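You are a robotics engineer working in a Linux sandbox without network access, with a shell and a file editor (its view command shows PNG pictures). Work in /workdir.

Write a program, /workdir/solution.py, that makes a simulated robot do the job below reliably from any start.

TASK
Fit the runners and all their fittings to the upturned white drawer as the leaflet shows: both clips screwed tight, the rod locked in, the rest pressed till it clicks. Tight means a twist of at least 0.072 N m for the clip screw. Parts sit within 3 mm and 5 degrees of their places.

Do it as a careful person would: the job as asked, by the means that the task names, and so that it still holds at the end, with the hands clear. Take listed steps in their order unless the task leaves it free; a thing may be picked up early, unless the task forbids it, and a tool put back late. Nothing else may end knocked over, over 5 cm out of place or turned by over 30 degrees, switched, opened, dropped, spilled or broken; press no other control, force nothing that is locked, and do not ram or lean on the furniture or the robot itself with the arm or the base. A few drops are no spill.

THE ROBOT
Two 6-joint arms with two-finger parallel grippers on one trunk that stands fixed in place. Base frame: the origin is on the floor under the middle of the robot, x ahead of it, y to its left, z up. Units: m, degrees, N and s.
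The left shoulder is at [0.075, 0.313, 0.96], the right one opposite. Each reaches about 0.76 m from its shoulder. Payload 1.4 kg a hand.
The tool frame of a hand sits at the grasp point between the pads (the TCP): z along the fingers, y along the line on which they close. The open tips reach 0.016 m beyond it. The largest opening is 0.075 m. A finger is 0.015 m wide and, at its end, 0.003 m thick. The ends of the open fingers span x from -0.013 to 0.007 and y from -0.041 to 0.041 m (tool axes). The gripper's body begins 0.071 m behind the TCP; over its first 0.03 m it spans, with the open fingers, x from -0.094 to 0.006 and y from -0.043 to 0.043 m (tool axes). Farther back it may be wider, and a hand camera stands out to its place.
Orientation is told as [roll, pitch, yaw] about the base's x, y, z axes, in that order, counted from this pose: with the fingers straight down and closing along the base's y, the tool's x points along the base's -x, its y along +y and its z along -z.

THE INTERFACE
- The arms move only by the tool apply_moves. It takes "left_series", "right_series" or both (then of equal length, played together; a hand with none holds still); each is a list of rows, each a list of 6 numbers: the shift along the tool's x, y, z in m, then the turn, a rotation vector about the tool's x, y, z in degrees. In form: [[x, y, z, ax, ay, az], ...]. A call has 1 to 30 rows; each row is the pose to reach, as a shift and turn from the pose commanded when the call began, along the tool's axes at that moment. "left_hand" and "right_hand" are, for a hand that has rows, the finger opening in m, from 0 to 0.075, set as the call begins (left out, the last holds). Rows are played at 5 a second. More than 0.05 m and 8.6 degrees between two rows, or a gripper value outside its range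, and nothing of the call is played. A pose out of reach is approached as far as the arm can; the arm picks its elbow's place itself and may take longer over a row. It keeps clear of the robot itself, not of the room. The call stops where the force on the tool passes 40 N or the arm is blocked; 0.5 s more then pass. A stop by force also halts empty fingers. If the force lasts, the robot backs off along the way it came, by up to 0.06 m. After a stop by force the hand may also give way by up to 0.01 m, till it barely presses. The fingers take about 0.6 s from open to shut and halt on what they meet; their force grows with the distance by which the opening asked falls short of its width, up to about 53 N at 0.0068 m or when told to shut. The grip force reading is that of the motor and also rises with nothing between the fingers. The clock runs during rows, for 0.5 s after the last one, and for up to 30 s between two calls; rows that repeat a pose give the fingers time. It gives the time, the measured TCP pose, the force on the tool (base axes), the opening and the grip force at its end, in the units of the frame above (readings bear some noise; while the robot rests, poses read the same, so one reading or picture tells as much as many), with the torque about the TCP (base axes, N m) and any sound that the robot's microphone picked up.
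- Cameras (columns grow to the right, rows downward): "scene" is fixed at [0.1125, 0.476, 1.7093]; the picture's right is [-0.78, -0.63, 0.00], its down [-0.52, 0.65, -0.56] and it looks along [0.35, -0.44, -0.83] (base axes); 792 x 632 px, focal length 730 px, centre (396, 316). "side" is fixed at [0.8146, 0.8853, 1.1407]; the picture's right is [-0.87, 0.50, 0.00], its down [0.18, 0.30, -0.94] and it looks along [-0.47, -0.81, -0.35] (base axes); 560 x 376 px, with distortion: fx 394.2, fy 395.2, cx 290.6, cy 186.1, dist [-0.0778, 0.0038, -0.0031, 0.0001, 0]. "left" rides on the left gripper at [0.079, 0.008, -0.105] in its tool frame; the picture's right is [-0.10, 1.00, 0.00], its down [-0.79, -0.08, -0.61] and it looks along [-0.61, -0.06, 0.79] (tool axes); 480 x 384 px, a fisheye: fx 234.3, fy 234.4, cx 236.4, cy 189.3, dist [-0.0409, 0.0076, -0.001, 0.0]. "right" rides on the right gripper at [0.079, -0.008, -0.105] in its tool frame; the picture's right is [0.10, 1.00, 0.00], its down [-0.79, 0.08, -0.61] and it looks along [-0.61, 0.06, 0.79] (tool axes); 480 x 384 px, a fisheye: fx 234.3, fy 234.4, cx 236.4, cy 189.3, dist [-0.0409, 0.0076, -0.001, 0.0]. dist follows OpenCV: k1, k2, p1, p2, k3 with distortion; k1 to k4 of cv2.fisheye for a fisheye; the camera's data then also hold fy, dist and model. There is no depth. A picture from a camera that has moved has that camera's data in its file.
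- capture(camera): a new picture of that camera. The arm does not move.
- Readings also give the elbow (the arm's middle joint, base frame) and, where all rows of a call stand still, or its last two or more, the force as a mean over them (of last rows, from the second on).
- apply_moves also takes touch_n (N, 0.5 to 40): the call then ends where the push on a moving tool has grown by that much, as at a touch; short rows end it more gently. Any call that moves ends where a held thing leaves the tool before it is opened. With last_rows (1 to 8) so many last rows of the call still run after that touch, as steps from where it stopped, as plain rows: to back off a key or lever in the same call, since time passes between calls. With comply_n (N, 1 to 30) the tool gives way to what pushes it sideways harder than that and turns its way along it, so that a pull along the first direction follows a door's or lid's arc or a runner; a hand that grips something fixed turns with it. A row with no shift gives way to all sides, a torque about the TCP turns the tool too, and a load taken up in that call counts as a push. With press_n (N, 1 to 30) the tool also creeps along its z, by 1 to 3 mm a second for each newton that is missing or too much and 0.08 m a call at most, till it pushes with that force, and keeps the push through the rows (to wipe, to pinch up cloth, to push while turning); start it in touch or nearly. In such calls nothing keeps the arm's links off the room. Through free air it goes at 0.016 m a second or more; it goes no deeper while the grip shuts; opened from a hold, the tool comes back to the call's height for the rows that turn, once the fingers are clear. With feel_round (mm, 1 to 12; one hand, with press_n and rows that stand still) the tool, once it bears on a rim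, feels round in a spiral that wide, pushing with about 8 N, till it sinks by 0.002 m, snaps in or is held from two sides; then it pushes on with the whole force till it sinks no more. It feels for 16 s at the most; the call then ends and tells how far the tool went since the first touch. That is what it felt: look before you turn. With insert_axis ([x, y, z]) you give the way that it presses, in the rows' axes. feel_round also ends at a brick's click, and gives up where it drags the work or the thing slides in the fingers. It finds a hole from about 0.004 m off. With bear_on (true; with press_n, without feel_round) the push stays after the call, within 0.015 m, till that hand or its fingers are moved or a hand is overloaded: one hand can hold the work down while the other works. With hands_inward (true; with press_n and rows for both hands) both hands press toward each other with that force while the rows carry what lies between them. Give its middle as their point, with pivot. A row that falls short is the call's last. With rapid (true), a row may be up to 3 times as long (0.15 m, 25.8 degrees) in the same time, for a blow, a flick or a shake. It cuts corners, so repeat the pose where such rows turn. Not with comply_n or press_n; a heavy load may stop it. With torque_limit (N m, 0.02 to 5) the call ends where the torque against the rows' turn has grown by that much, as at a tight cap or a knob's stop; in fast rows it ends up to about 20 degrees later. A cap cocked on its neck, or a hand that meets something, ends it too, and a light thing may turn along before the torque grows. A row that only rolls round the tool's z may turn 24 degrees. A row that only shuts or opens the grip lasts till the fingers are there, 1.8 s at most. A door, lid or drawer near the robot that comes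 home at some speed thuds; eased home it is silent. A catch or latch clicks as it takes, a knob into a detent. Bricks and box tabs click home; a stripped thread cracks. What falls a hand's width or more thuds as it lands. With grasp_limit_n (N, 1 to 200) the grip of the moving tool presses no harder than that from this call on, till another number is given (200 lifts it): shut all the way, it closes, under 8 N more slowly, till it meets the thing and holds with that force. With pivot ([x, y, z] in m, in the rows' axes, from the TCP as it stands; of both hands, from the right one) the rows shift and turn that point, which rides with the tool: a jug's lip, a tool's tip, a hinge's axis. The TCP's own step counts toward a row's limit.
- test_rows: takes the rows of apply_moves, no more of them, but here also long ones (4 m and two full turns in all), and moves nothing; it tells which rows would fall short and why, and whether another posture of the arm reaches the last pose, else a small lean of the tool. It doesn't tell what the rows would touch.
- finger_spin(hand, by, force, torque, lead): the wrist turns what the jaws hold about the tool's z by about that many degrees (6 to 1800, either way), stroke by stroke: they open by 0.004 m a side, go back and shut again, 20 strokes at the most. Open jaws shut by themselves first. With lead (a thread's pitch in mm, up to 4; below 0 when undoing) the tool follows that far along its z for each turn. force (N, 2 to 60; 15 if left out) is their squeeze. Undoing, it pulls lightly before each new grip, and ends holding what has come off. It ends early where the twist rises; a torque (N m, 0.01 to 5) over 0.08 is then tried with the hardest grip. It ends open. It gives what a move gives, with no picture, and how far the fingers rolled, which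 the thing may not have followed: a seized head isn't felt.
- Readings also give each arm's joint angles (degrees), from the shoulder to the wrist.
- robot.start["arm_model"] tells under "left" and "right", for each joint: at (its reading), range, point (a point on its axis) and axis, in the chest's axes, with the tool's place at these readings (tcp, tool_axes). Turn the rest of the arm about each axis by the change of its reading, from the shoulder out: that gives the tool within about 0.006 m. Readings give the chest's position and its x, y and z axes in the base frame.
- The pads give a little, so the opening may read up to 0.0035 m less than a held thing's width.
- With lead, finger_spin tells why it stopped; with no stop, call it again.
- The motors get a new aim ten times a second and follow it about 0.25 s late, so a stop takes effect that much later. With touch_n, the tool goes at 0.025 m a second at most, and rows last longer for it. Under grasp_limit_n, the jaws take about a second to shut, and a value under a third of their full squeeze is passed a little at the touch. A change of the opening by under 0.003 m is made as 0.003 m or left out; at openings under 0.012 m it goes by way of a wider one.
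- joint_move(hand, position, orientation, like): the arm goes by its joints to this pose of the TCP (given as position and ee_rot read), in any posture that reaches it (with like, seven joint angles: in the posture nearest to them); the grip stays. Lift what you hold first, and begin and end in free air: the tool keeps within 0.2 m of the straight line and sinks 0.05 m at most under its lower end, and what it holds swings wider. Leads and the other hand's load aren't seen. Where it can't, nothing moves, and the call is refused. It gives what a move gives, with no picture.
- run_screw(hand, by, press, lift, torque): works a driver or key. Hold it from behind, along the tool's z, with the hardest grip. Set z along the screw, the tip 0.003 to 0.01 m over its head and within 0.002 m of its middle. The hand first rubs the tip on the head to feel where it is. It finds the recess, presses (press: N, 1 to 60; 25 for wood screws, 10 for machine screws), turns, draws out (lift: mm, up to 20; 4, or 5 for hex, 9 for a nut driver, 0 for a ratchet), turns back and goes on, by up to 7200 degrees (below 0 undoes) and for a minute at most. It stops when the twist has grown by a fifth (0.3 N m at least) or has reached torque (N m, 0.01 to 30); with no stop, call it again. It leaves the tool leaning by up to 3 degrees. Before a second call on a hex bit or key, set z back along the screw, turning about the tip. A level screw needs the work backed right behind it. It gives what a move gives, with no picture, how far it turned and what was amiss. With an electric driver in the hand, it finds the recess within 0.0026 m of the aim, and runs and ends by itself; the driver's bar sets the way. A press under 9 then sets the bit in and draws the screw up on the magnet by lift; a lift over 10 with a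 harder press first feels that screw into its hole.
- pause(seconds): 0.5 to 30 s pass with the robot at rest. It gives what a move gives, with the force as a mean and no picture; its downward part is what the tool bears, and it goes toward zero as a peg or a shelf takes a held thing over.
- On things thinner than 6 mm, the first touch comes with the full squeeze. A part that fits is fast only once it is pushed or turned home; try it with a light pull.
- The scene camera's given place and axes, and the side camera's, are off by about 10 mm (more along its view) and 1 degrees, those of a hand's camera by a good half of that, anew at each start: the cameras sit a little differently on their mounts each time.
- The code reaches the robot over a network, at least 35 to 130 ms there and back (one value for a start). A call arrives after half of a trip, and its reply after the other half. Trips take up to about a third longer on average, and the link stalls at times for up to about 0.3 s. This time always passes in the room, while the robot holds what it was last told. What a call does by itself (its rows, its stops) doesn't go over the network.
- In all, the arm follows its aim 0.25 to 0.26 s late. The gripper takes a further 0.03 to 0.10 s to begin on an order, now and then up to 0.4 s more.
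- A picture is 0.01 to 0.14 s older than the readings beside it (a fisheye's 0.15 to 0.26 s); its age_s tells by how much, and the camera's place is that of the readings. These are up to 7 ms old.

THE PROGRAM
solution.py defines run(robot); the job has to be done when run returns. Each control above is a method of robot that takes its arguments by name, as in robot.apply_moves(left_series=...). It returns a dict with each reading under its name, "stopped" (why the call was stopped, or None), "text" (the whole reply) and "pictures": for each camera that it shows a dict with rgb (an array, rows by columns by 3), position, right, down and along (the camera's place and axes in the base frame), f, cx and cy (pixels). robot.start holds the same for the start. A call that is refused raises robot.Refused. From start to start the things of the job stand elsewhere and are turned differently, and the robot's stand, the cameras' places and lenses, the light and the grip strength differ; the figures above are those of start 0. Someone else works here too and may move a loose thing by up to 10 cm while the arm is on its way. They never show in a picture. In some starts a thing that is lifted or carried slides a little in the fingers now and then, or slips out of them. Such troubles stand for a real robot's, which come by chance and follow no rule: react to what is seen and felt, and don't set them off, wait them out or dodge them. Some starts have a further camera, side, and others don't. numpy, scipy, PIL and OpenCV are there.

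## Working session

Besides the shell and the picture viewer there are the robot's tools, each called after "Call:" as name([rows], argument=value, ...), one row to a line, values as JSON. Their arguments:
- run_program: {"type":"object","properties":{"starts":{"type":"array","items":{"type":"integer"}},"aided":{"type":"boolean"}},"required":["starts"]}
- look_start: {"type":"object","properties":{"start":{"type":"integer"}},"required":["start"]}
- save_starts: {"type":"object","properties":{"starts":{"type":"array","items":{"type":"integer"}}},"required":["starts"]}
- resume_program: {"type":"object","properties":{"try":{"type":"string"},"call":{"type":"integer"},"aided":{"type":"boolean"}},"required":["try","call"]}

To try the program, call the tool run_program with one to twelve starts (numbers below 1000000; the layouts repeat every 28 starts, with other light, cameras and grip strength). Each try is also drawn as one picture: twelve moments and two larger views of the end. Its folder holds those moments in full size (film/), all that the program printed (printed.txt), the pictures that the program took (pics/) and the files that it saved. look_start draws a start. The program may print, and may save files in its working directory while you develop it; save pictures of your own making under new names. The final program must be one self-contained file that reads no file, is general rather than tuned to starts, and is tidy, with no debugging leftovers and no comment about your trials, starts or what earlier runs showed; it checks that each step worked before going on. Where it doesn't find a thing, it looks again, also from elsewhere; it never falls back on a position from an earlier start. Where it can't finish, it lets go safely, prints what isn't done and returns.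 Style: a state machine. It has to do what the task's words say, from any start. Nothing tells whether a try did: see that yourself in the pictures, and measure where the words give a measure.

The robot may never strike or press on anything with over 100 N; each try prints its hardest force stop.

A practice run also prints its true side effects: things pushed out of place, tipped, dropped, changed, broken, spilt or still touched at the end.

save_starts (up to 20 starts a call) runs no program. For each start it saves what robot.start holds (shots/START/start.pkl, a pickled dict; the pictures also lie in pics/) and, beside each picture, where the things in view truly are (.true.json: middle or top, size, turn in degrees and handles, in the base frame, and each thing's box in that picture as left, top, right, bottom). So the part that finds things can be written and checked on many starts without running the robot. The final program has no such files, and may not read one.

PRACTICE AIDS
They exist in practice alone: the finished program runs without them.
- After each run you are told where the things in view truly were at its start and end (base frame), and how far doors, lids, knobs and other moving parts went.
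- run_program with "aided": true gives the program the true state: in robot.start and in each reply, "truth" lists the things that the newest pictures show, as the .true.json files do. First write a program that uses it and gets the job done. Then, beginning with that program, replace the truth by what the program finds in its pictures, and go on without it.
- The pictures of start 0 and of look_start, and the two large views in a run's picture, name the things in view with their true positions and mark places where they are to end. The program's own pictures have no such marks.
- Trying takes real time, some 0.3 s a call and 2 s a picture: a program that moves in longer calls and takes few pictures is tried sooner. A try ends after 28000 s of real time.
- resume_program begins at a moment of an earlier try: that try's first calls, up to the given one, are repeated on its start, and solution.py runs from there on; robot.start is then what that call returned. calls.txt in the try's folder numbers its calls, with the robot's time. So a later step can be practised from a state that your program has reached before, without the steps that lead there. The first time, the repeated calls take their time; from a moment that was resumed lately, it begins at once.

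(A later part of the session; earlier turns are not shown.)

```bash
cd /workdir; cat src/h_grasp.py
```

```text
# ---------------------------------------------------------------- ways to hold a part

GRIP_POINT = vec(1, 0, 7) * MM
TAKING_GAPS = ((7, 7, 0.0), (4.5, 4.5, 0.4), (2.7, 2.7, 1.3), (1.2, 6, 2.2), (6, 1.2, 2.2))
LEAVING_GAPS = ((3.5, 3.5, 0.0), (1.7, 1.7, 0.8))
TIGHTNESS = vec(np.inf, 4.0, 1.8, 0.7, 0.0)
REGRASP = 5.0
SEAT, ANY_REST = -1, -2
TIPS = (0, 24, 51, 12, 66)
SLANTS = attitudes(range(0, 66, 5), 10)
STAGES = [(-0.09, 0.3), (-0.11, 0.23), (-0.03, 0.23), (0.0, 0.31), (-0.03, 0.02), (0.07, 0.25), (-0.1, 0.34), (0.04, 0.03),
          (-0.04, 0.495), (0.04, 0.5), (-0.1, 0.52), (-0.01, 0.545)]


def pad_lines():
    """Places on and round a pad in mm: x, z, how far the pad recedes there, and 1 on its rim, 2 inside, 0 beside it."""
    profile, rows = np.array(FINGER)[::-1], []
    for z in (12.7, 10.6, 8.6, 6.6, 4.5, 2, -1, -5, -11, -19, -30, -44, -60):
        near, far, recess = (np.interp(z, profile[:, 0], profile[:, k]) for k in (1, 2, 3))
        for x in np.linspace(far + 0.3, near - 0.3, 2 + int((near - far) / (2.6 if z > -3 else 9))):
            rows.append([x, z, recess, 0 if z > 11 else 1 + (-3 < z < 9 and far + 1.5 < x < near - 1.5)])
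        rows += [[x, z, recess, 0] for x in (far - 2, near + 2)]
    return np.array(rows, np.float32)


PAD = pad_lines()


def extents(solids, points, axis):
    """Where lines through the points, along an axis of the solids' frame, first enter and last leave them."""
    low, high = np.full(len(points), np.inf), np.full(len(points), -np.inf)
    for s in solids:
        across = np.delete(np.arange(3), axis)
        at = np.flatnonzero(((points >= s.V.min(0)) & (points <= s.V.max(0)))[:, across].all(1))
        slope = np.where(np.abs(s.N[:, axis]) < 1e-6, 1e-6, s.N[:, axis])
        t = -(points[at][:, across] @ s.N[:, across].T + s.D) / slope
        enter, leave = t[:, slope < 0].max(1), t[:, slope > 0].min(1)
        at, enter, leave = at[enter < leave], enter[enter < leave], leave[enter < leave]
        low[at], high[at] = np.minimum(low[at], enter), np.maximum(high[at], leave)
    return low, high


class Grips:
    """Tool poses in a part's frame that hold it, with the width held, the width to pass over, a cost,
    and a number that grips of one attitude at about one place share."""

    def __init__(self, R, p, width, span, cost, family):
        self.R, self.p, self.width, self.span, self.cost, self.family = R, p, width, span, cost, family

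    def __len__(self):
        return len(self.p)

    @staticmethod
    def single(held, width):
        G = inv(held)
        return Grips(G[None, :3, :3], G[None, :3, 3], vec(width), vec(width), vec(0), np.zeros(1, int))

    @staticmethod
    def of(part):
        solids = [s for s in part.shape.solids if not s.flat]
        main = np.vstack([s.V for s in solids[:3 if part.kind.name == 'bearing' else 1]])
        low, high = np.maximum(main.min(0), -0.078), np.minimum(main.max(0), 0.078)
        if part.kind.name == 'damper':
            solids = solids[:-1]
        elif part.kind.name == 'screw':
            low[2] = -0.006
        steps = [np.linspace(a + MM, b - MM, 7 if b - a > 0.012 else 5) for a, b in zip(low, high)]
        along = None if part.axis is None else int(part.axis.argmax())
        found = []
        for axis in range(3) if along is None else (1, along):
            u, v = np.delete(np.arange(3), axis)
            spots = np.array([a * np.eye(3)[u] + b * np.eye(3)[v] for a in steps[u] for b in steps[v]])
            for sign in (1, -1)[:1 if axis == 1 and len(part.twins) > 1 else 2]:
                for swing in range(0, 1 if axis == along else 360, 5 if part.kind.name == 'screw' else 10):
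                    y = sign * np.eye(3)[axis]
                    z = turn(y, swing) @ np.eye(3)[u]
                    found.append(Grips._tried(part, solids, np.c_[np.cross(y, z), y, z], spots, axis, len(found)))
        return Grips(*map(np.concatenate, zip(*found)))

    @staticmethod
    def _tried(part, solids, R, spots, axis, attitude):
        p = spots - R @ GRIP_POINT
        lines = p[:, None] + (PAD[:, :2] * MM) @ R[:, ::2].T
        low, high = (e.reshape(len(p), -1) for e in extents(solids, lines.reshape(-1, 3), axis))
        low, high, on, inner = low + PAD[:, 2] * MM, high - PAD[:, 2] * MM, PAD[:, 3] > 0, PAD[:, 3] > 1
        bottom, top = np.minimum(low[:, on].min(1), 1), np.maximum(high[:, on].max(1), -1)
        both = (low < bottom[:, None] + 0.4 * MM) & (high > top[:, None] - 0.4 * MM)
        middle, count = (top + bottom) / 2, (both & inner).sum(1)
        span = 2 * np.maximum(high.max(1) - middle, middle - low.min(1))
        p[:, axis] += middle
        palm = (part.shape.points[::4] - p[:, None]) @ R
        clear = ~((palm[..., 2] < -0.06) & (palm[..., 0] > -0.1) & (palm[..., 0] < 0.11)).any(1)
        keep = np.flatnonzero((count > 1) & (span < WIDEST - 0.004) & (top - bottom > 0.003) & clear)
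        touch = both[keep] & on
        centre = touch @ PAD[:, :2] / touch.sum(1, keepdims=True)
        spread = np.sqrt((touch * ((PAD[:, :2] - centre[:, None]) ** 2).sum(2)).sum(1) / touch.sum(1))
        depth = TIP / MM - np.where(touch, PAD[:, 1], 99).min(1)
        lever = np.linalg.norm(np.delete(spots[keep] - part.balance, axis, 1), axis=1) / (0.6 * part.shape.radius + 0.004)
        cost = 2.5 / spread + 8 / depth ** 2 + 1.5 * (np.abs(centre[:, 0] - 1) / 6) ** 3 + 0.6 * lever ** 2 - 0.7
        family = 8 * attitude + np.fix(spots[keep, 0] / 0.0255).astype(int)
        return np.repeat(R[None], len(keep), 0), p[keep], (top - bottom)[keep], span[keep], cost, family


def ways_up(arm, R, p, sliding):
    """The way up from each tool pose; with sliding, one that keeps the pads sliding along the part.
    A hand that is down at the table, with the trunk over it, leaves backward."""
    under = (p[:, 2] + TIP * R[:, 2, 2] < 0.016) & (apply(inv(arm.calibration.base), p)[:, 0] < 0.2) & (R[:, 2, 0] > 0.3)
    ways = np.where(under[:, None], -R[:, :, 2] * vec(1, 1, 0.5), EZ - sliding * R[:, 2, 1:2] * R[:, :, 1])
    return ways / np.linalg.norm(ways, axis=1, keepdims=True)


def rate(arm, space, R, p, width, span, gaps, rise=0.0):
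    """The cost of standing at each tool pose with the fingers round a part, and the number of the best gaps."""
    cost, choice = np.full(len(p), np.inf), np.zeros(len(p), int)
    at = np.flatnonzero(R[:, 2, 2] < -0.25)
    if len(at):
        q, room = arm.calibration.joints_many(R[at], p[at], span[at] + 0.012)
        at, q, room = at[room > 2], q[room > 2], room[room > 2]
    if len(at) and rise:
        room = np.minimum(room, arm.calibration.joints_many(R[at], p[at] + rise * ways_up(arm, R[at], p[at], 0), span[at] + 0.012)[1])
        at, q, room = at[room > 2], q[room > 2], room[room > 2]
    if not len(at):
        return cost, choice
    shut = space.clearance(arm.hand, R[at], p[at], q, width[at])
    for k, (a, b, price) in enumerate(gaps):
        i = np.flatnonzero((cost[at] > price + TIGHTNESS[shut]) & (span[at] + (a + b) * MM < WIDEST))
        if len(i):
            j = at[i]
            level = space.clearance(arm.hand, R[j], p[j] + R[j, :, 1] * (a - b) * MM / 2, q[i], span[j] + (a + b) * MM)
            total = price + TIGHTNESS[np.minimum(level, shut[i])]
            choice[j[total < cost[j]]] = k
            cost[j] = np.minimum(cost[j], total)
    wrist = apply(inv(arm.calibration.base), p[at] + R[at] @ WRIST)
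    under = (wrist[:, 0] < 0.165) & (wrist[:, 2] < 0.795)
    cost[at] += 5 * np.maximum(sum(np.exp(-((q - goal) ** 2).sum(1) / 0.15) for goal in arm.shunned) - 0.9, 0)
    cost[at] += np.maximum(6 / room - 0.4, 0) + 1.5 * R[at, 2, 1] ** 2 + under * np.where(np.abs(wrist[:, 1]) < 0.46, 10, 3)
    return cost, choice


def likeness(R, poses):
    """About 1 for each of the poses in which the tool is turned much as in R."""
    return sum(np.exp((np.sum(R * T[:3, :3], (1, 2)) - 3) / 0.15) for T in poses)


def pinches(points, middle, radius, R):
    """Places at which the tool, turned by R, pinches a body of these points: turns, places, widths, spans and costs."""
    up = unit(EZ - R[2, 1] * R[:, 1])
    across = np.cross(R[:, 1], up)
    sides = np.linspace(*np.clip(np.percentile((points - middle) @ across, (15, 85)), -0.06, 0.06), 5)
    p = np.array([middle + s * across + h * up for s in sides for h in (-0.007, -0.0045, -0.002, 0, 0.002)]) - R @ GRIP_POINT
    x, y, z = ((points @ R)[None] - (p @ R)[:, None]).astype(np.float32).transpose(2, 0, 1)
    depth = TIP - z
    inside = np.minimum(np.minimum(depth, 0.0068 - x), 0.75 * (x + 0.003 + 0.9 * depth))
    (low, high), (first, last), (inner, outer) = ((np.where(m, y, 1).min(1), np.where(m, y, -1).max(1))
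                                                  for m in (inside > 0, inside > -0.002, (inside > 0) & (depth > 0.003)))
    keep = (outer - inner > 0.004) & (high - low < 0.06)
    ends = [(inside > 0) & (np.abs(y - end[:, None]) < 0.0008) for end in (low, high)]
    a, b = (np.c_[(x * m).sum(1), (z * m).sum(1)] / np.maximum(m.sum(1), 1)[:, None] for m in ends)
    width, centre = np.maximum(high - low, MM), (high + low) / 2
    lever = np.linalg.norm(((middle - p) @ R)[:, ::2] - (a + b) / 2, axis=1) / (0.6 * radius + 0.004)
    slant = np.linalg.norm(a - b, axis=1) / width
    cost = 3 * slant ** 2 + ((width - outer + inner) / 0.002) ** 2 + 1.5 * lever ** 2
    keep &= cost < 6
    span = 2 * np.maximum(last - centre, centre - first)
    return np.repeat(R[None], keep.sum(), 0), (p + np.outer(centre, R[:, 1]))[keep], width[keep], span[keep], cost[keep]


def placed(grips, R, p):
    """The grips' tool poses for a part at each of these poses, and the number of the grip in each."""
    return (R[:, None] @ grips.R).reshape(-1, 3, 3), (grips.p @ R.transpose(0, 2, 1) + p[:, None]).reshape(-1, 3), \
        np.tile(np.arange(len(grips)), len(R))


def turned(R, p, turns, pivots):
    return turns @ R, pivots + (turns @ (p - pivots)[..., None])[..., 0]


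class Plan:
    """Chooses grips that bring a part home, by way of laying it down and taking it anew where one grip won't do."""

    def __init__(self, arm, part, space, owner=None):
        """With owner, the plan of the hand on the part's side, that hand goes on from where this one lays the part down."""
        if part.grips is None:
            part.grips = Grips.of(part)
        self.arm, self.part, self.space, self.grips, self.owner = arm, part, space, part.grips, owner
        self.onward = np.mean([self.at_seat(self.grips, lift).min(0) for lift in (0, -0.0006)], 0)
        self.stretch = norm((apply(inv(arm.calibration.base), part.seat[:3, 3]) - shoulder(arm.hand))[:2])
        self.stages = self.values = None

    def at_seat(self, grips, lift):
        """The cost of bringing the part home with each grip, for each of its turns that look the same."""
        part = self.part
        at = part.seat[:3, 3] + (part.kind.stands + lift) * EZ
        R, p, g = placed(grips, part.seat[:3, :3] @ part.twins, np.tile(at, (len(part.twins), 1)))
        cost = rate(self.arm, self.space, R, p, grips.width[g], grips.span[g], LEAVING_GAPS, part.kind.depth + 0.006)[0]
        at = np.flatnonzero(np.isfinite(cost))
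        if len(at):
            pegs = ((part.pegs - grips.p[g[at]])[:, None] @ grips.R[g[at]])[:, 0]
            hand, q = self.arm.hand, self.arm.calibration.joints_many(R[at], p[at])[0]
            pushing = loaded(hand, q, pegs, -part.kind.push * EZ)
            ahead = np.linalg.norm(forward_many(hand, pushing)[1] - forward_many(hand, q)[1], axis=1)
            cost[at] += np.clip(5 - room_of(hand, pushing, grips.width[g[at]]), 0, 30) + np.clip((ahead - 0.15) / 0.02, 0, 2.5)
            cost[at] += 2.5 * likeness(R[at], part.balked) + np.maximum(40 - np.degrees(q[:, 2] - FORE_BEND), 0) ** 2 / 200
        overhang = np.linalg.norm((R @ (WRIST - GRIP_POINT))[:, :2], axis=1)
        aside = np.linalg.norm((grips.p + grips.R @ GRIP_POINT - part.pegs)[g, :2], axis=1) / (0.012 + 0.1 * part.shape.radius)
        return (cost + 3 * (1 + R[:, 2, 2]) + 5 * overhang + 0.6 * np.minimum(aside, 1.5) ** 2).reshape(len(part.twins), -1)

    def _stances(self, grips, down, tip):
        """Tool poses for the part lying on the plane z = 0, or held up to tip degrees short of that, from where it falls
        into place; their costs, grips and turns."""
        part = self.part
        turns, corners = facing(down) @ part.twins, (part.hull - part.balance).T.astype(np.float32)
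        R, p, g = placed(grips, turns, -turns @ part.balance)
        twin = np.repeat(np.arange(len(turns)), len(grips))
        keep = R[:, 2, 2] < -math.cos(math.radians(75 + tip))
        keep &= (np.abs(R[:, 2, 1]) < 0.3) | (part.axis is None or len(grips) == 1)
        R, p, g, twin = R[keep], p[keep], g[keep], twin[keep]
        lean = np.cross(R[:, :, 2], -EZ) + 1e-9
        if part.long:
            lean = turns[twin, :, 0] * np.copysign(1, (lean * turns[twin, :, 0]).sum(1, keepdims=True))
        axes, tilts = lean / np.linalg.norm(lean, axis=1, keepdims=True), np.radians(np.arange(0, tip + 10, 3))
        up = (np.cos(tilts)[:, None, None] * EZ + np.sin(tilts)[:, None, None] * np.cross(EZ, axes))[:, :, None] @ turns[twin]
        tall = -(up[:, :, 0].astype(np.float32) @ corners).min(2)
        steps = np.maximum((np.diff(tall, axis=0) > 0).cumprod(0).sum(0) - 3, 0)
        R, p = turned(R, p, Rotation.from_rotvec(axes * tilts[steps, None]).as_matrix() if len(R) else R, 0 * p)
        p[:, 2] += 0.0015 * (tip > 0) + tall[steps, np.arange(len(p))]
        sides = SKIN[:, 3] * R[:, 2, 1:2] * (grips.span[g, None] / 2 + 0.003)
        heights = (R[:, 2] @ SKIN[:, :3].T * MM + p[:, 2:] + sides) / MM
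        level = sum((heights > np.take(HEADROOM, k + SKIN[:, 4].astype(int))).all(1) for k in range(4))
        cost = TIGHTNESS[level] + 0.5 * (tip > 0) + 0.15 * steps + np.maximum(steps - 8, 0)
        keep = (level > 0) & (R[:, 2, 2] < -0.25)
        return R[keep], p[keep], cost[keep], g[keep], twin[keep]

    def _on_stages(self, grips, rest, gaps, tip):
        """For each stage of this rest and each grip: the cost of standing there, and the tool poses that were judged."""
        stages = [s for s in self.stages if s[0] == rest]
        costs = np.full((len(stages), len(grips)), np.inf)
        if not stages:
            return costs, []
        R, p, flat, g, twin = self._stances(grips, self.part.rests[rest][0], tip)
        if not len(p):
            return costs, []
        order = np.argsort(flat + 0.3 * grips.cost[g])
        _, first, member = np.unique((twin * 10000 + grips.family[g])[order], return_index=True, return_inverse=True)
        first, member = order[first], member[np.argsort(order)]
        frames = np.array([s[1] for s in stages])
        Rs, ps, _ = placed(Grips(R[first], p[first], *[None] * 4), frames[:, :3, :3], frames[:, :3, 3])
        each = np.tile(g[first], len(stages))
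        cost = rate(self.arm, self.space, Rs, ps, grips.width[each], grips.span[each], gaps, 0.02)[0].reshape(len(stages), -1)
        cost = cost[:, member] + flat - np.minimum(flat[first][member], np.minimum(cost[:, member], 4))
        cost += 8 * (tip > 0 and self.part.rests[rest][1] < 20)
        np.minimum.at(costs, (np.arange(len(stages))[:, None], g), cost)
        return costs, [frame @ pose(R[i], p[i]) for frame, i in zip(frames, cost.argmin(1))]

    def _places(self, side):
        """The middles of the stages on one side: on the drawer, on the board and on the table."""
        return [apply(self.space.table, vec(x, y * side, 0)) if y > 0.43 else vec(x, y * side, (BOARD_TOP if y > 0.15 else FLOOR_TOP) * MM)
                for x, y in STAGES]

    def _find_stages(self):
        """Flat free places where the part can lie: the rest, a frame on the ground and the part's pose."""
        part, space, self.stages, places = self.part, self.space, [], 0
        for at in self._places(part.side):
            before = len(self.stages)
            if places == 4 or abs(at[1]) < 0.15 and list(PAINTS)[main_paint(part)] in ('ivory', 'steel', 'grey'):
                continue
            for rest, (down, margin) in enumerate(part.rests):
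                for yaw in range(0, 360 * (margin > 9), 30):
                    frame, R = pose(turn(EZ, yaw), at), facing(down)
                    T = frame @ pose(R, -R @ part.balance - EZ * (R[2] @ (part.hull - part.balance).T).min())
                    points = apply(T, part.shape.points[::5])
                    if np.abs(space.height(points, 5) - HEADROOM[5] * MM - at[2]).max() < 0.002:
                        self.stages.append((rest, frame, T))
            places += len(self.stages) > before
        self.stages.sort(key=lambda s: s[0])

    def widen(self):
        """Works out what it costs to get home from each stage, and with each grip by way of a stage."""
        if self.stages is not None:
            return
        if self.owner:
            self.owner.widen()
            self.stages, self.values = self.owner.stages, self.owner.values
        else:
            self._find_stages()
            self.values = np.zeros(0)
        if not self.stages:
            return
        rests = range(len(self.part.rests))
        tips = TIPS[:2 + self.part.long]
        lay = np.min([np.vstack([self._on_stages(self.grips, rest, LEAVING_GAPS[:1], tip)[0] for rest in rests]) for tip in tips], 0)
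        if self.owner:
            self.onward = np.minimum(self.onward, (lay + self.values[:, None]).min(0))
            return
        take = np.vstack([self._on_stages(self.grips, rest, TAKING_GAPS[1:2], 0)[0] for rest in rests]) + self.grips.cost
        risk = np.array([REGRASP + 25 / self.part.rests[s[0]][1] + 4 * max(self.part.lays.count(s[0]) - 1, 0) for s in self.stages])
        for _ in range(4):
            self.values = (take + self.onward).min(1) + risk
            self.onward = np.minimum(self.onward, (lay + self.values[:, None]).min(0))

    def _as_it_lies(self):
        """What it costs to get home from a stage on which the part lies as it does now."""
        rest = self.part.nearest_rest()
        return min([value for value, stage in zip(self.values, self.stages) if stage[0] == rest] + [80])

    def _best(self, R, p, width, span, cost, failed):
        """Of these tool poses round the part: the number, the open hand's pose, the opening and the cost of the best, or None."""
        if not len(p):
            return None
        more, choice = rate(self.arm, self.space, R, p, width, span, TAKING_GAPS, 0.02)
        cost = cost + more + 1 + R[:, 2, 2] + 4 * likeness(R, failed)
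        for i in np.argsort(cost)[:min(np.isfinite(cost).sum(), 60)]:
            a, b, _ = TAKING_GAPS[choice[i]]
            tool, opening = pose(R[i], p[i] + R[i, :, 1] * (a - b) * MM / 2), span[i] + (a + b) * MM
            if self.open_above(tool, opening):
                return i, tool, opening, cost[i]
        return None

    def _gripping(self, failed):
        """The best of the grips that hold the part squarely."""
        part, grips, twins = self.part, self.grips, self.part.twins
        R, p, g = placed(grips, part.T[:3, :3] @ twins, np.tile(part.T[:3, 3], (len(twins), 1)))
        at = np.flatnonzero((R[:, 2, 2] < -0.3) & np.isfinite(self.onward[g]))
        g = g[at]
        found = self._best(R[at], p[at], grips.width[g], grips.span[g], grips.cost[g] + self.onward[g], failed)
        if found is None:
            return None
        i, tool, opening, cost = found
        lying = part.T @ pose(twins[at[i] // len(grips)])
        held = inv(pose(grips.R[g[i]], grips.p[g[i]]))
        return Take(self, tool, opening, grips.width[g[i]], held, lying, cost - self.onward[g[i]], cost, False)

    def _snatching(self, failed):
        """The best way to pinch the part anyhow, only to carry it to where it can be gripped squarely."""
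        part, R = self.part, SLANTS[np.abs(SLANTS[:, 2, 1]) < 0.5]
        points = apply(part.T, part.shape.points[::1 + len(part.shape.points) // 350]).astype(np.float32)
        middle = apply(part.T, part.balance)
        nearest = points[np.linalg.norm(points - self.arm.calibration.base[:3, 3] - shoulder(self.arm.hand), axis=1).argmin()]
        R = R[self.arm.calibration.joints_many(R, (middle + nearest) / 2 - R @ GRIP_POINT, 0.03)[1] > 1]
        R = R[np.argsort(2 * R[:, 2, 1] ** 2 + R[:, 2, 2] + np.random.default_rng(len(failed)).uniform(0, 1.5, len(R)))[:900]]
        found = [pinches(points, middle, part.shape.radius, attitude) for attitude in R]
        if not found:
            return None
        R, p, width, span, cost = map(np.concatenate, zip(*found))
        found = self._best(R, p, width, span, cost + 2.5, failed)
        if found is None:
            return None
        i, tool, opening, cost = found
        return Take(self, tool, opening, width[i], inv(pose(R[i], p[i])) @ part.T, part.T, cost, cost + self._as_it_lies() + 1.5, True)

    def open_above(self, T, opening):
        p = T[:3, 3] + np.outer((0.004, 0.01, 0.018, 0.026), ways_up(self.arm, *stack([T]), 1)[0])
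        R = np.repeat(T[None, :3, :3], len(p), 0)
        q, room = self.arm.calibration.joints_many(R, p, opening)
        return room.min() > 0.5 and self.space.clearance(self.arm.hand, R, p, q, opening, 1).all()

    def take(self, failed=()):
        """The best way to take the part from where it lies, or None; failed lists tool poses that didn't work."""
        best = self._gripping(failed)
        if best is None or best.cost > REGRASP + 3:
            self.widen()
            best = self._gripping(failed)
        if self.part.state == 'loose' and (best is None or best.cost > REGRASP + 3 and best.strain > 2.5):
            best = cheapest([best, self._snatching(failed)])
        return best

    def leave(self, held, width, home=True):
        """Where the held part is to go: its pose, and the number of the rest that it is to lie on, or SEAT, or ANY_REST."""
        grip, part = Grips.single(held, width), self.part
        direct = np.min([self.at_seat(grip, lift)[:, 0] + lift / 0.001 for lift in (0, 0.0015)], 0) + (0 if home else np.inf)
        options = [(direct.min() - 2, part.seat @ pose(part.twins[direct.argmin()]), SEAT)]
        if direct.min() > REGRASP + 3:
            self.widen()
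            for rest in range(len(part.rests)):
                values = np.minimum(self.values[[s[0] == rest for s in self.stages]], 90)
                for tip in TIPS:
                    costs, tools = self._on_stages(grip, rest, LEAVING_GAPS, tip)
                    options += [(cost + value, tool @ held, rest) for cost, value, tool in zip(costs[:, 0], values, tools)]
        best = min(options, key=lambda option: option[0])
        return best[1:] if np.isfinite(best[0]) else (self._anyhow(held, width), ANY_REST)

    def _anyhow(self, held, width):
        """The pose in which the part comes nearest to a stage, however it then falls."""
        turns, corners = SLANTS[SLANTS[:, 2, 2] < -0.7][::3], apply(held, self.part.hull)
        lowest = (turns[:, 2] @ corners.T).min(1)
        bottom = np.minimum(lowest, skin_at(turns, 0 * turns[:, 0], width + 0.007)[..., 2].min(1) - 0.0015)
        offsets = -(turns @ corners.mean(0)) * vec(1, 1, 0) - np.outer(bottom, EZ)
        places = [place * vec(1, 1, 0) for place in self._places(self.arm.side)]
        p = np.vstack([offsets + place + self.space.height(place, 7) * EZ - HEADROOM[7] * MM * EZ for place in places])
        R, widths = np.tile(turns, (len(places), 1, 1)), np.full(len(p), width)
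        cost = np.minimum(rate(self.arm, self.space, R, p, widths, widths, LEAVING_GAPS, 0.02)[0], 50)
        drop = p[:, 2] + np.tile(lowest, len(places)) - np.repeat([self.space.height(place) for place in places], len(turns))
        best = np.argmin(cost + drop / 0.002 + R[:, 2, 2])
        return pose(R[best], p[best]) @ held


class Take:
    """A planned grip: the tool's pose and opening, the width held, the part's pose in the hand and where it lies,
    the cost of the grip alone (strain) and with all that follows, and whether it is a mere pinch."""

    def __init__(self, plan, tool, opening, width, held, lying, strain, cost, rough):
        self.plan, self.tool, self.opening, self.width, self.held = plan, tool, opening, width, held
        self.lying, self.strain, self.cost, self.rough = lying, strain, cost, rough


def cheapest(takes):
    return min(filter(None, takes), key=lambda take: take.cost, default=None)


# ---------------------------------------------------------------- bringing a part into reach

HOOK_ATTITUDES = attitudes(range(30, 76, 5), 8)
HANDLES = {'left': ((-60, 60), 0.022, 0.02), 'right': ((-80, -50, -20, 10, 35, 60, 85), 0.0185, 0.046)}
DRAG_LIFT, HANDLE_GAP = 11, 0.016


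def slide(hand, distance):
    """The board's motion when this hand's end goes so far away from the robot and the other end stays."""
    return nudge(np.r_[0, 0, 0, 0, 0, -SIGN[hand] * distance / (HANDLE_Y + 0.43)], -0.43 * SIGN[hand] * EY)


def handle(arm, space, distance):
    """The tool's pose on the rod's cradle or on the driver's rails for dragging the board so far, or None.
    The hand leans the way that it pulls, as its wrist is weak across."""
    places, depth, width = HANDLES[arm.hand]
    way, best = np.sign(distance), (np.inf, None)
    for lean in range(5, 46, 5):
        R = np.repeat([turn(EY, way * lean) @ DOWN], len(places), 0)
        lowest = skin_at(R[:1], np.zeros((1, 3)), 0.0, SKIN[:TIP_SKIN])[..., 2].min()
        p = np.array([[x * MM - R[0, 0] @ GRIP_POINT, HANDLE_Y * arm.side, depth - lowest] for x in places])
        q, room = arm.calibration.joints_many(R, p)
        for shift in (0, distance):
            moved, reaching = arm.calibration.joints_many(R, p + shift * EX)
            pulling = loaded(arm.hand, moved, GRIP_POINT, DRAG_LIFT * EZ + 12 * way * EX)
            room = np.minimum(room, np.minimum(reaching, room_of(arm.hand, pulling) + 2))
        level = space.clearance(arm.hand, R, p + MM * EZ, q, width + HANDLE_GAP)
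        cost = abs(lean - 32 + 8 * way) / 8 + TIGHTNESS[level] + np.where(room > 0.5, np.clip(7 - room, 0, None), np.inf)
        if cost.min() < best[0]:
            best = cost.min(), pose(R[0], p[cost.argmin()])
    return best[1]


def drawing(arm, place):
    """The level way from a place toward the shoulder, the attitudes that point against it, and the shut fingers' skin and
    its lowest point in each."""
    way = unit((apply(arm.calibration.base, shoulder(arm.hand)) - place) * vec(1, 1, 0))
    R = HOOK_ATTITUDES[HOOK_ATTITUDES[:, :, 2] @ way < -0.4]
    skin = skin_at(R, 0 * R[:, 0], 0.0, SKIN[SKIN[:, 4] < 2])
    return way, R, skin, skin[np.arange(len(R)), skin[..., 2].argmin(1)]


def stroke(arm, space, start, way, length):
    """The tool poses from start along the way, as far as they are free; and what it costs that they end early."""
    p = start[:3, 3] + np.outer(np.arange(0, length + 0.01, 0.005), way)
    R = np.repeat(start[None, :3, :3], len(p), 0)
    q, room = arm.calibration.joints_many(R, p, 0.0)
    count = np.cumprod((room > 0.5) & (space.clearance(arm.hand, R, p, q, 0.0, 2) > 1)).sum()
    return [pose(R[0], place) for place in p[:count]], 4 * (1 - count / len(p)) if count > 3 else np.inf


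def hook(arm, part, space, crowded, length):
    """Tool poses that draw the part toward the shoulder, with the shut fingertips behind it; crowded is the space with the part."""
    middle = apply(part.T, part.balance) * vec(1, 1, 0)
    way, R, skin, tips = drawing(arm, middle)
    top = min(crowded.height(middle + np.outer(np.arange(-0.01, 0.01, MM), way)).max(), apply(part.T, part.hull)[:, 2].max())
    across, best = np.cross(EZ, way), (np.inf, [])
    for height in np.arange(0.002, max(top - 0.0045, 0.0021), 0.003):
        below = skin[..., 2] - tips[:, 2:] < max(top - height, 0.004)
        low, high = np.where(below, skin @ across, 1).min(1), np.where(below, skin @ across, -1).max(1)
        starts = middle + np.outer(height - tips[:, 2], EZ) - np.outer(tips @ way, way) - np.outer((low + high) / 2, across)
        at = np.arange(len(R))
        for behind in np.arange(0.004, part.shape.radius + 0.05, 0.002):
            p = starts[at] - behind * way
            q, room = arm.calibration.joints_many(R[at], p, 0.0) if len(at) else (None, at)
            if not (room > 1).any():
                break
            at, p, q, room = (a[room > 1] for a in (at, p, q, room))
            free = crowded.clearance(arm.hand, R[at], p, q, 0.0, 3) > 2
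            cost = 3 * (1 + R[at, 2, 2]) + 4 * (height / top) ** 2 + 6 / room - (high - low)[at] / 0.02
            for i in np.flatnonzero(free)[np.argsort(cost[free])][:5]:
                poses, more = stroke(arm, space, pose(R[at[i]], p[i]), way, length)
                best = min(best, (cost[i] + more, poses), key=lambda option: option[0])
            at = at[~free]
    return best[1]


def rub(arm, part, space, crowded):
    """Tool poses that draw a part which is too far off to be hooked a short way; the shut fingers bear on it as far back as they reach."""
    middle = apply(part.T, part.balance) * vec(1, 1, 0)
    way, R, skin, tips = drawing(arm, middle)
    for behind in np.arange(part.shape.radius + 0.008, -0.004, -0.002):
        p = middle - behind * way - tips
        lift = (crowded.height(skin + p[:, None]) - skin[..., 2] - p[:, 2:]).max(1)
        p[:, 2] += lift
        q, room = arm.calibration.joints_many(R, p, 0.0)
        at = np.flatnonzero((room > 1) & (lift > 0.004))
        at = at[space.clearance(arm.hand, R[at], p[at] - 0.002 * EZ, q[at], 0.0, 2) > 1] if len(at) else at
        for i in at[np.argsort(lift[at] / 0.002 + 6 / room[at])][:20]:
            poses, more = stroke(arm, space, pose(R[i], p[i]), way, max(behind, 0.012))
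            if np.isfinite(more):
                return poses
    return []
```

```bash
cd /workdir; export OMP_NUM_THREADS=1; grep -n "left runner\|leave\|laid\|take " runs/037_start603/log.txt | awk -F: '$1>380' | grep -v sighting | head -90; grep -n -i "runner" src/d_models.py; cat tools/t_chain.py
```

```text
387:  982 take R 0.5/0.8 w26 o40 lean30c cz-0.4 tip [2.3 0.0 17.5] c [0.0 1.0 0.0] 
396:  997 leave (-1 lean20c cz-0.0 [5.0 -114.0 85.0] tilt 0)
412: 1034 == left runner loose 0 #478 [207.4 367.3 12.8] tilt 90
413: 1034 take L 0.0/45.7 w22 o36 lean10c cz-0.0 tip [-1.7 7.7 10.9] c [-0.0 -0.0 -1.0] 
423: 1066 leave (4 lean9c cz0.0 [-24.4 239.6 31.0] tilt 90)
427: 1082 laid [-31.8 230.1 31.3] TRUE([-31.0 229.0 31.0] 73 90)
433: 1088 == left runner loose 1 #502 [-31.0 229.2 31.3] tilt 90
434: 1088 take L -0.1/45.5 w22 o36 lean10c cz0.0 tip [-1.7 3.7 10.9] c [-0.0 -0.0 -1.0] 
443: 1116 leave (4 lean10c cz-0.0 [-24.4 239.6 31.0] tilt 90)
447: 1128 laid [-31.4 229.8 31.3] TRUE([-31.0 228.0 31.0] 69 90)
453: 1134 == left runner loose 2 #525 [-31.5 228.4 31.6] tilt 90
454: 1134 take L -0.1/45.5 w22 o36 lean10c cz0.0 tip [-1.7 3.7 10.9] c [-0.0 -0.0 -1.0] 
463: 1159 leave (4 lean10c cz-0.0 [-24.4 239.6 31.0] tilt 90)
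467: 1171 laid [-31.8 230.2 31.3] TRUE([-31.0 229.0 31.0] 68 90)
473: 1177 == left runner loose 3 #546 [-31.1 229.0 31.4] tilt 90
474: 1177 take L -0.1/45.5 w22 o36 lean10c cz0.0 tip [-1.7 3.7 10.9] c [-0.0 -0.0 -1.0] 
483: 1205 leave (4 lean10c cz-0.0 [-24.4 239.6 31.0] tilt 90)
487: 1217 laid [-31.6 228.8 31.0] TRUE([-30.0 228.0 31.0] 72 90)
493: 1223 == left runner loose 4 #569 [-30.5 228.7 30.7] tilt 90
494: 1223 take L -0.1/45.5 w22 o36 lean10c cz-0.0 tip [-1.7 3.7 10.9] c [-0.0 -0.0 -1.0] 
503: 1252 leave (4 lean10c cz-0.0 [-24.4 239.6 31.0] tilt 90)
507: 1264 laid [-31.5 229.4 31.2] TRUE([-31.0 228.0 31.0] 68 90)
513: 1270 == left runner loose 5 #592 [-30.9 228.2 31.2] tilt 90
514: 1270 take L -0.1/45.5 w22 o36 lean10c cz0.0 tip [-1.7 3.7 10.9] c [-0.0 -0.0 -1.0] 
523: 1294 leave (4 lean10c cz-0.0 [-24.4 239.6 31.0] tilt 90)
527: 1306 laid [-31.1 229.8 31.3] TRUE([-31.0 228.0 31.0] 68 90)
533: 1312 == left runner loose 6 #613 [-30.8 229.0 31.9] tilt 90
534: 1312 take L -0.1/45.5 w22 o36 lean10c cz0.0 tip [-1.7 3.7 10.9] c [-0.0 -0.0 -1.0] 
543: 1339 leave (4 lean10c cz-0.0 [-24.4 239.6 31.0] tilt 90)
547: 1351 laid [-31.2 229.5 31.5] TRUE([-31.0 229.0 31.0] 68 90)
553: 1357 == left runner loose 7 #635 [-30.9 229.3 31.4] tilt 90
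554: 1357 take L -0.1/45.5 w22 o36 lean10c cz-0.0 tip [-1.7 3.7 10.9] c [-0.0 -0.0 -1.0] 
563: 1385 leave (4 lean10c cz-0.0 [-24.4 239.6 31.0] tilt 90)
567: 1397 laid [-30.9 229.0 31.5] TRUE([-30.0 229.0 31.0] 73 90)
573: 1403 == left runner loose 8 #658 [-30.5 228.9 31.6] tilt 90
574: 1403 take L -0.1/45.5 w22 o36 lean10c cz0.0 tip [-1.7 3.7 10.9] c [-0.0 -0.0 -1.0] 
583: 1430 leave (4 lean10c cz-0.0 [-24.4 239.6 31.0] tilt 90)
587: 1442 laid [-33.1 230.4 31.3] TRUE([-32.0 229.0 31.0] 68 90)
593: 1448 == left runner loose 9 #680 [-32.5 229.6 30.6] tilt 90
594: 1448 take L -0.1/45.5 w22 o36 lean10c cz0.0 tip [-1.7 3.7 10.9] c [-0.0 -0.0 -1.0] 
603: 1476 leave (4 lean10c cz-0.0 [-24.4 239.6 31.0] tilt 90)
607: 1489 laid [-31.5 229.1 31.3] TRUE([-31.0 228.0 31.0] 67 90)
613: 1494 == left runner loose 10 #703 [-31.1 228.5 30.5] tilt 90
614: 1494 take L -0.1/45.5 w22 o36 lean10c cz-0.0 tip [-1.7 3.7 10.9] c [-0.0 -0.0 -1.0] 
623: 1523 leave (4 lean10c cz-0.0 [-24.4 239.6 31.0] tilt 90)
627: 1536 laid [-32.8 229.8 31.2] TRUE([-32.0 229.0 31.0] 68 90)
633: 1541 == left runner loose 11 #726 [-32.2 229.5 31.8] tilt 90
634: 1541 take L -0.1/45.5 w22 o36 lean10c cz0.0 tip [-1.7 3.7 10.9] c [-0.0 -0.0 -1.0] 
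641: 1578 == left runner lost 12 #742 [-32.7 229.7 31.5] tilt 90
649: 1586 spot [-41.0 238.9 25.0] -1.2 left runner
650: 1586 == left runner loose 13 #748 [-32.1 229.5 30.7] tilt 90
651: 1586 take L 2.2/47.9 w22 o36 lean30c cz0.0 tip [-28.5 -9.1 10.9] c [-0.0 -0.0 -1.0] 
660: 1606 leave (1 lean75c cz1.0 [-11.6 547.8 41.2] tilt 162)
664: 1624 laid [-11.1 546.8 26.1] TRUE([-3.0 541.0 12.0] -60 146)
670: 1635 == left runner loose 14 #767 [-2.8 540.9 11.5] tilt 146
671: 1635 take L 0.5/19.0 w26 o40 lean35c cz0.6 tip [-1.7 0.0 11.3] c [0.0 1.0 0.0] 
680: 1654 leave (0 lean60c cz0.9 [-14.9 536.6 23.7] tilt 120)
684: 1671 laid [-10.0 548.2 12.9] TRUE([-4.0 554.0 12.0] -121 146)
690: 1682 == left runner lost 15 #787 [-10.0 548.2 12.9] tilt 119
698: 1691 spot [14.4 537.6 7.0] -1.1 left runner
699: 1691 == left runner loose 16 #793 [-4.5 554.4 11.3] tilt 148
700: 1691 take L 0.7/23.1 w26 o40 lean33c cz-0.5 tip [27.3 0.0 11.3] c [-0.0 -1.0 -0.0] 
709: 1712 leave (0 lean61c cz-0.9 [-30.0 239.7 41.7] tilt 120)
713: 1731 laid [-30.8 226.4 31.4] TRUE([-28.0 219.0 30.0] 89 146)
719: 1738 == left runner loose 17 #812 [-28.9 219.4 30.0] tilt 148
720: 1738 take L 0.7/25.6 w26 o40 lean43c cz-0.5 tip [28.5 0.0 7.2] c [-0.0 -1.0 -0.0] 
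729: 1760 leave (1 lean43c cz-0.5 [40.0 506.2 25.4] tilt 147)
733: 1775 laid [39.3 501.5 11.7] TRUE([40.0 500.0 12.0] 90 146)
739: 1780 == left runner loose 18 #832 [40.3 500.4 12.2] tilt 148
740: 1780 take L 0.9/17.9 w26 o40 lean43c cz-0.5 tip [-48.5 0.0 10.5] c [-0.0 -1.0 -0.0] 
749: 1802 leave (1 lean44c cz-0.5 [-13.1 550.4 25.4] tilt 147)
753: 1816 laid [-10.2 544.7 12.0] TRUE([-10.0 545.0 12.0] 120 146)
759: 1823 == left runner loose 19 #851 [-10.4 544.8 11.1] tilt 148
760: 1823 take L 1.7/10.2 w22 o36 lean60c cz0.8 tip [2.3 8.7 10.9] c [-0.0 -0.0 -1.0] 
769: 1844 leave (3 lean57c cz-0.8 [-30.0 236.2 27.0] tilt 35)
774: 1870 laid [-28.8 226.6 39.5] TRUE([-27.0 232.0 38.0] -90 22)
780: 1876 == left runner loose 20 #874 [-27.4 232.0 36.7] tilt 20
781: 1876 take L 0.4/0.9 w26 o40 lean22f cz0.3 tip [0.3 0.0 16.8] c [0.0 1.0 0.0] 
790: 1905 leave (-1 lean10f cz-0.0 [5.0 114.0 85.0] tilt 0)
817: 1980 take L -0.1/0.1 w16 o30 lean10c cz0.0 tip [-6.7 0.0 4.2] c [0.0 1.0 0.0] 
826: 1994 leave (-1 lean10c cz-0.0 [11.0 114.0 107.0] tilt 0)
840: 2026 take L 0.5/0.6 w16 o30 lean10c cz0.0 tip [1.7 0.0 3.3] c [0.0 1.0 0.0] 
849: 2043 leave (-1 lean10c cz-0.0 [-95.0 114.0 107.0] tilt 0)
863: 2075 take R 3.6/8.5 w52 o57 lean21c cz-0.0 tip [0.0 -3.7 7.9] c [1.0 0.0 0.0] 
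873: 2093 leave (-1 lean72f cz0.0 [11.0 -114.0 107.0] tilt 0)
884: 2122 take R 2.7/13.8 w19 o35 lean5f cz0.1 tip [2.1 -1.0 5.0] c [-0.1 -0.7 0.7] ROUGH
893: 2138 leave (0 lean5f cz0.1 [4.3 -317.5 25.8] tilt 90)
897: 2153 laid [4.0 -314.7 25.7] TRUE([-1.0 -319.0 26.0] -140 91)
904: 2161 take R 0.9/4.3 w16 o30 lean40c cz0.0 tip [-0.1 0.0 5.7] c [0.0 1.0 0.0] 
913: 2173 leave (-1 lean50f cz0.0 [-95.0 -114.0 107.0] tilt 0)
9:CLIP_AT, RUNNER_AT = vec(-88, 72, FLOOR_TOP), vec(5, 114, FLOOR_TOP)
10:CLIP_TOP, RUNNER_TOP = CLIP_AT + vec(0, 0, 12), RUNNER_AT + vec(0, 0, 22)
11:CLIP_PEGS, RUNNER_PEGS = [(-4, -17), (-18, 18)], [(-85, 4), (75, 4)]
33:def runner_solids(side):
38:        + [peg('steel', x, y, 2.8, -6, 0, sides=12) for x, y in RUNNER_PEGS]
79:    Kind('runner', runner_solids, vec(0, 212, BOARD_TOP), RUNNER_AT, 6, 1, weight=1.3, push=28),
80:    Kind('damper', damper_solids, vec(76, 275, BOARD_TOP), RUNNER_TOP + vec(6, 0, 0), 6, 1),
81:    Kind('buffer', buffer_solids, vec(-25, 345, BOARD_TOP), RUNNER_TOP + vec(-100, 0, 0), 7, ROUND),
82:    Kind('bearing', bearing_solids, vec(40, 330, BOARD_TOP), RUNNER_TOP + vec(94, 0, 0), 6, 2),
83:    Kind('rod', rod_solids, vec(0, 395, 36), RUNNER_TOP * vec(1, 0, 1) + vec(94, 0, 12), 14, 2, weight=0.8, push=6),
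84:    Kind('lock', lock_solids, vec(105, 330, BOARD_TOP), RUNNER_TOP + vec(94, 0, 22), 5, 2))}
103:    slots += [round_hole('pit', x, y + 212, 3.1, top) for x, y in RUNNER_PEGS]
117:    holes += [round_hole('bore', *(RUNNER_AT[:2] + at), 3.1, FLOOR_TOP) for at in RUNNER_PEGS]
"""t_chain.py kind hand x y: chains of regrasps from each rest, with noise in the grip"""
import sys,re
sys.path.insert(0,'/workdir/tools')
from dev import *
load('a_base','b_shapes','c_vision','d_models','e_arm','f_scene','g_space','i_find','h_grasp')
def note(*a): pass
def att(T): return f"{between(T[:3,2],-EZ):.0f}{'c' if T[2,0]<-0.05 else 'f'}{T[2,1]:+.1f}"
def mk(hand,bx,by):
    A=Arm.__new__(Arm);A.hand,A.side=hand,SIGN[hand];A.calibration=Calibration(hand,pose(None,(bx,by,0.72)));A.shunned=[];return A
def chain_(A,sc,part,rng,verbose=False):
    out=[];part.spills=[];part.lays=[]
    for step in range(9):
        part.state='loose';plan=Plan(A,part,Space(sc,part));t=plan.take([])
        if t is None: return out+['NONE']
        held=nudge(np.r_[rng.normal(size=3)*vec(0.8,0.2,0.8)*MM,np.radians(rng.normal(size=3)*vec(0.4,1,0.4))],GRIP_POINT)@t.held
        was=part.nearest_rest();T,rest=plan.leave(held,t.width,not t.rough)
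        out.append(f"{t.cost:.0f}{'R'*t.rough}>{'SEAT' if rest==SEAT else rest}({att(T@inv(held))})")
        if verbose: print([ (r,round(min([v for v,s in zip(plan.values,plan.stages) if s[0]==r],default=-1),1)) for r in range(len(part.rests))] if plan.stages else '')
        if rest==SEAT: return out
        if rest>=0:
            down=part.rests[rest][0];d=max(part.twins@down,key=lambda d:-(T[:3,:3]@d)[2])
        else:
            part.T=T;rest=part.nearest_rest();d=max(part.twins@part.rests[rest][0],key=lambda d:-(T[:3,:3]@d)[2])
        c=apply(T,part.balance);R=facing(T[:3,:3]@d)@T[:3,:3];R=turn(EZ,rng.normal()*4)@R
        ground=Space(sc,part).height(c);part.T=pose(R,vec(c[0],c[1],ground)-R@part.balance-EZ*(R[2]@(part.hull-part.balance).T).min())
        if 'AFTER' in globals(): AFTER(part,was,rest,t)
    return out+['LOOP']
if __name__=='__main__':
    kind,hand,bx,by=sys.argv[1],sys.argv[2],float(sys.argv[3]),float(sys.argv[4]);A=mk(hand,bx,by);sc=Scene();sc.feet={h:(0.29,0) for h in SIGN};sc.ground=ground_heights(sc.table.T,sc.feet)
    order=['clip','screw','lever','wheel','runner','damper','buffer','bearing','rod','lock']
    for p in sc.parts:
        if order.index(p.kind.name)<order.index(kind) or p.kind.name==kind and p.hand!=hand: p.T,p.state=p.seat,'home'
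    part=sc.part(kind,hand);rng=np.random.default_rng(1)
    print([(i,round(between(d,-EZ)),np.round(d,1).tolist(),round(m)) for i,(d,m) in enumerate(part.rests)])
    for i,(down,m) in enumerate(part.rests):
        if m<9: continue
        for k in range(int(sys.argv[5]) if len(sys.argv)>5 else 2):
            R=turn(EZ,rng.uniform(0,360))@facing(down);c=vec(-0.03,0.24*SIGN[hand],0.018) if part.long else vec(-0.09,0.3*SIGN[hand],0.018)
            part.T=pose(R,c-R@part.balance-EZ*(R[2]@(part.hull-part.balance).T).min());t=time.time()
            if part.long: R=turn(EZ,90+rng.normal()*15+180*k)@facing(down);part.T=pose(R,c-R@part.balance-EZ*(R[2]@(part.hull-part.balance).T).min())
            print(i,' '.join(chain_(A,sc,part,rng,k==0 and i==4)),f'[{time.time()-t:.0f}s]',flush=True)
```

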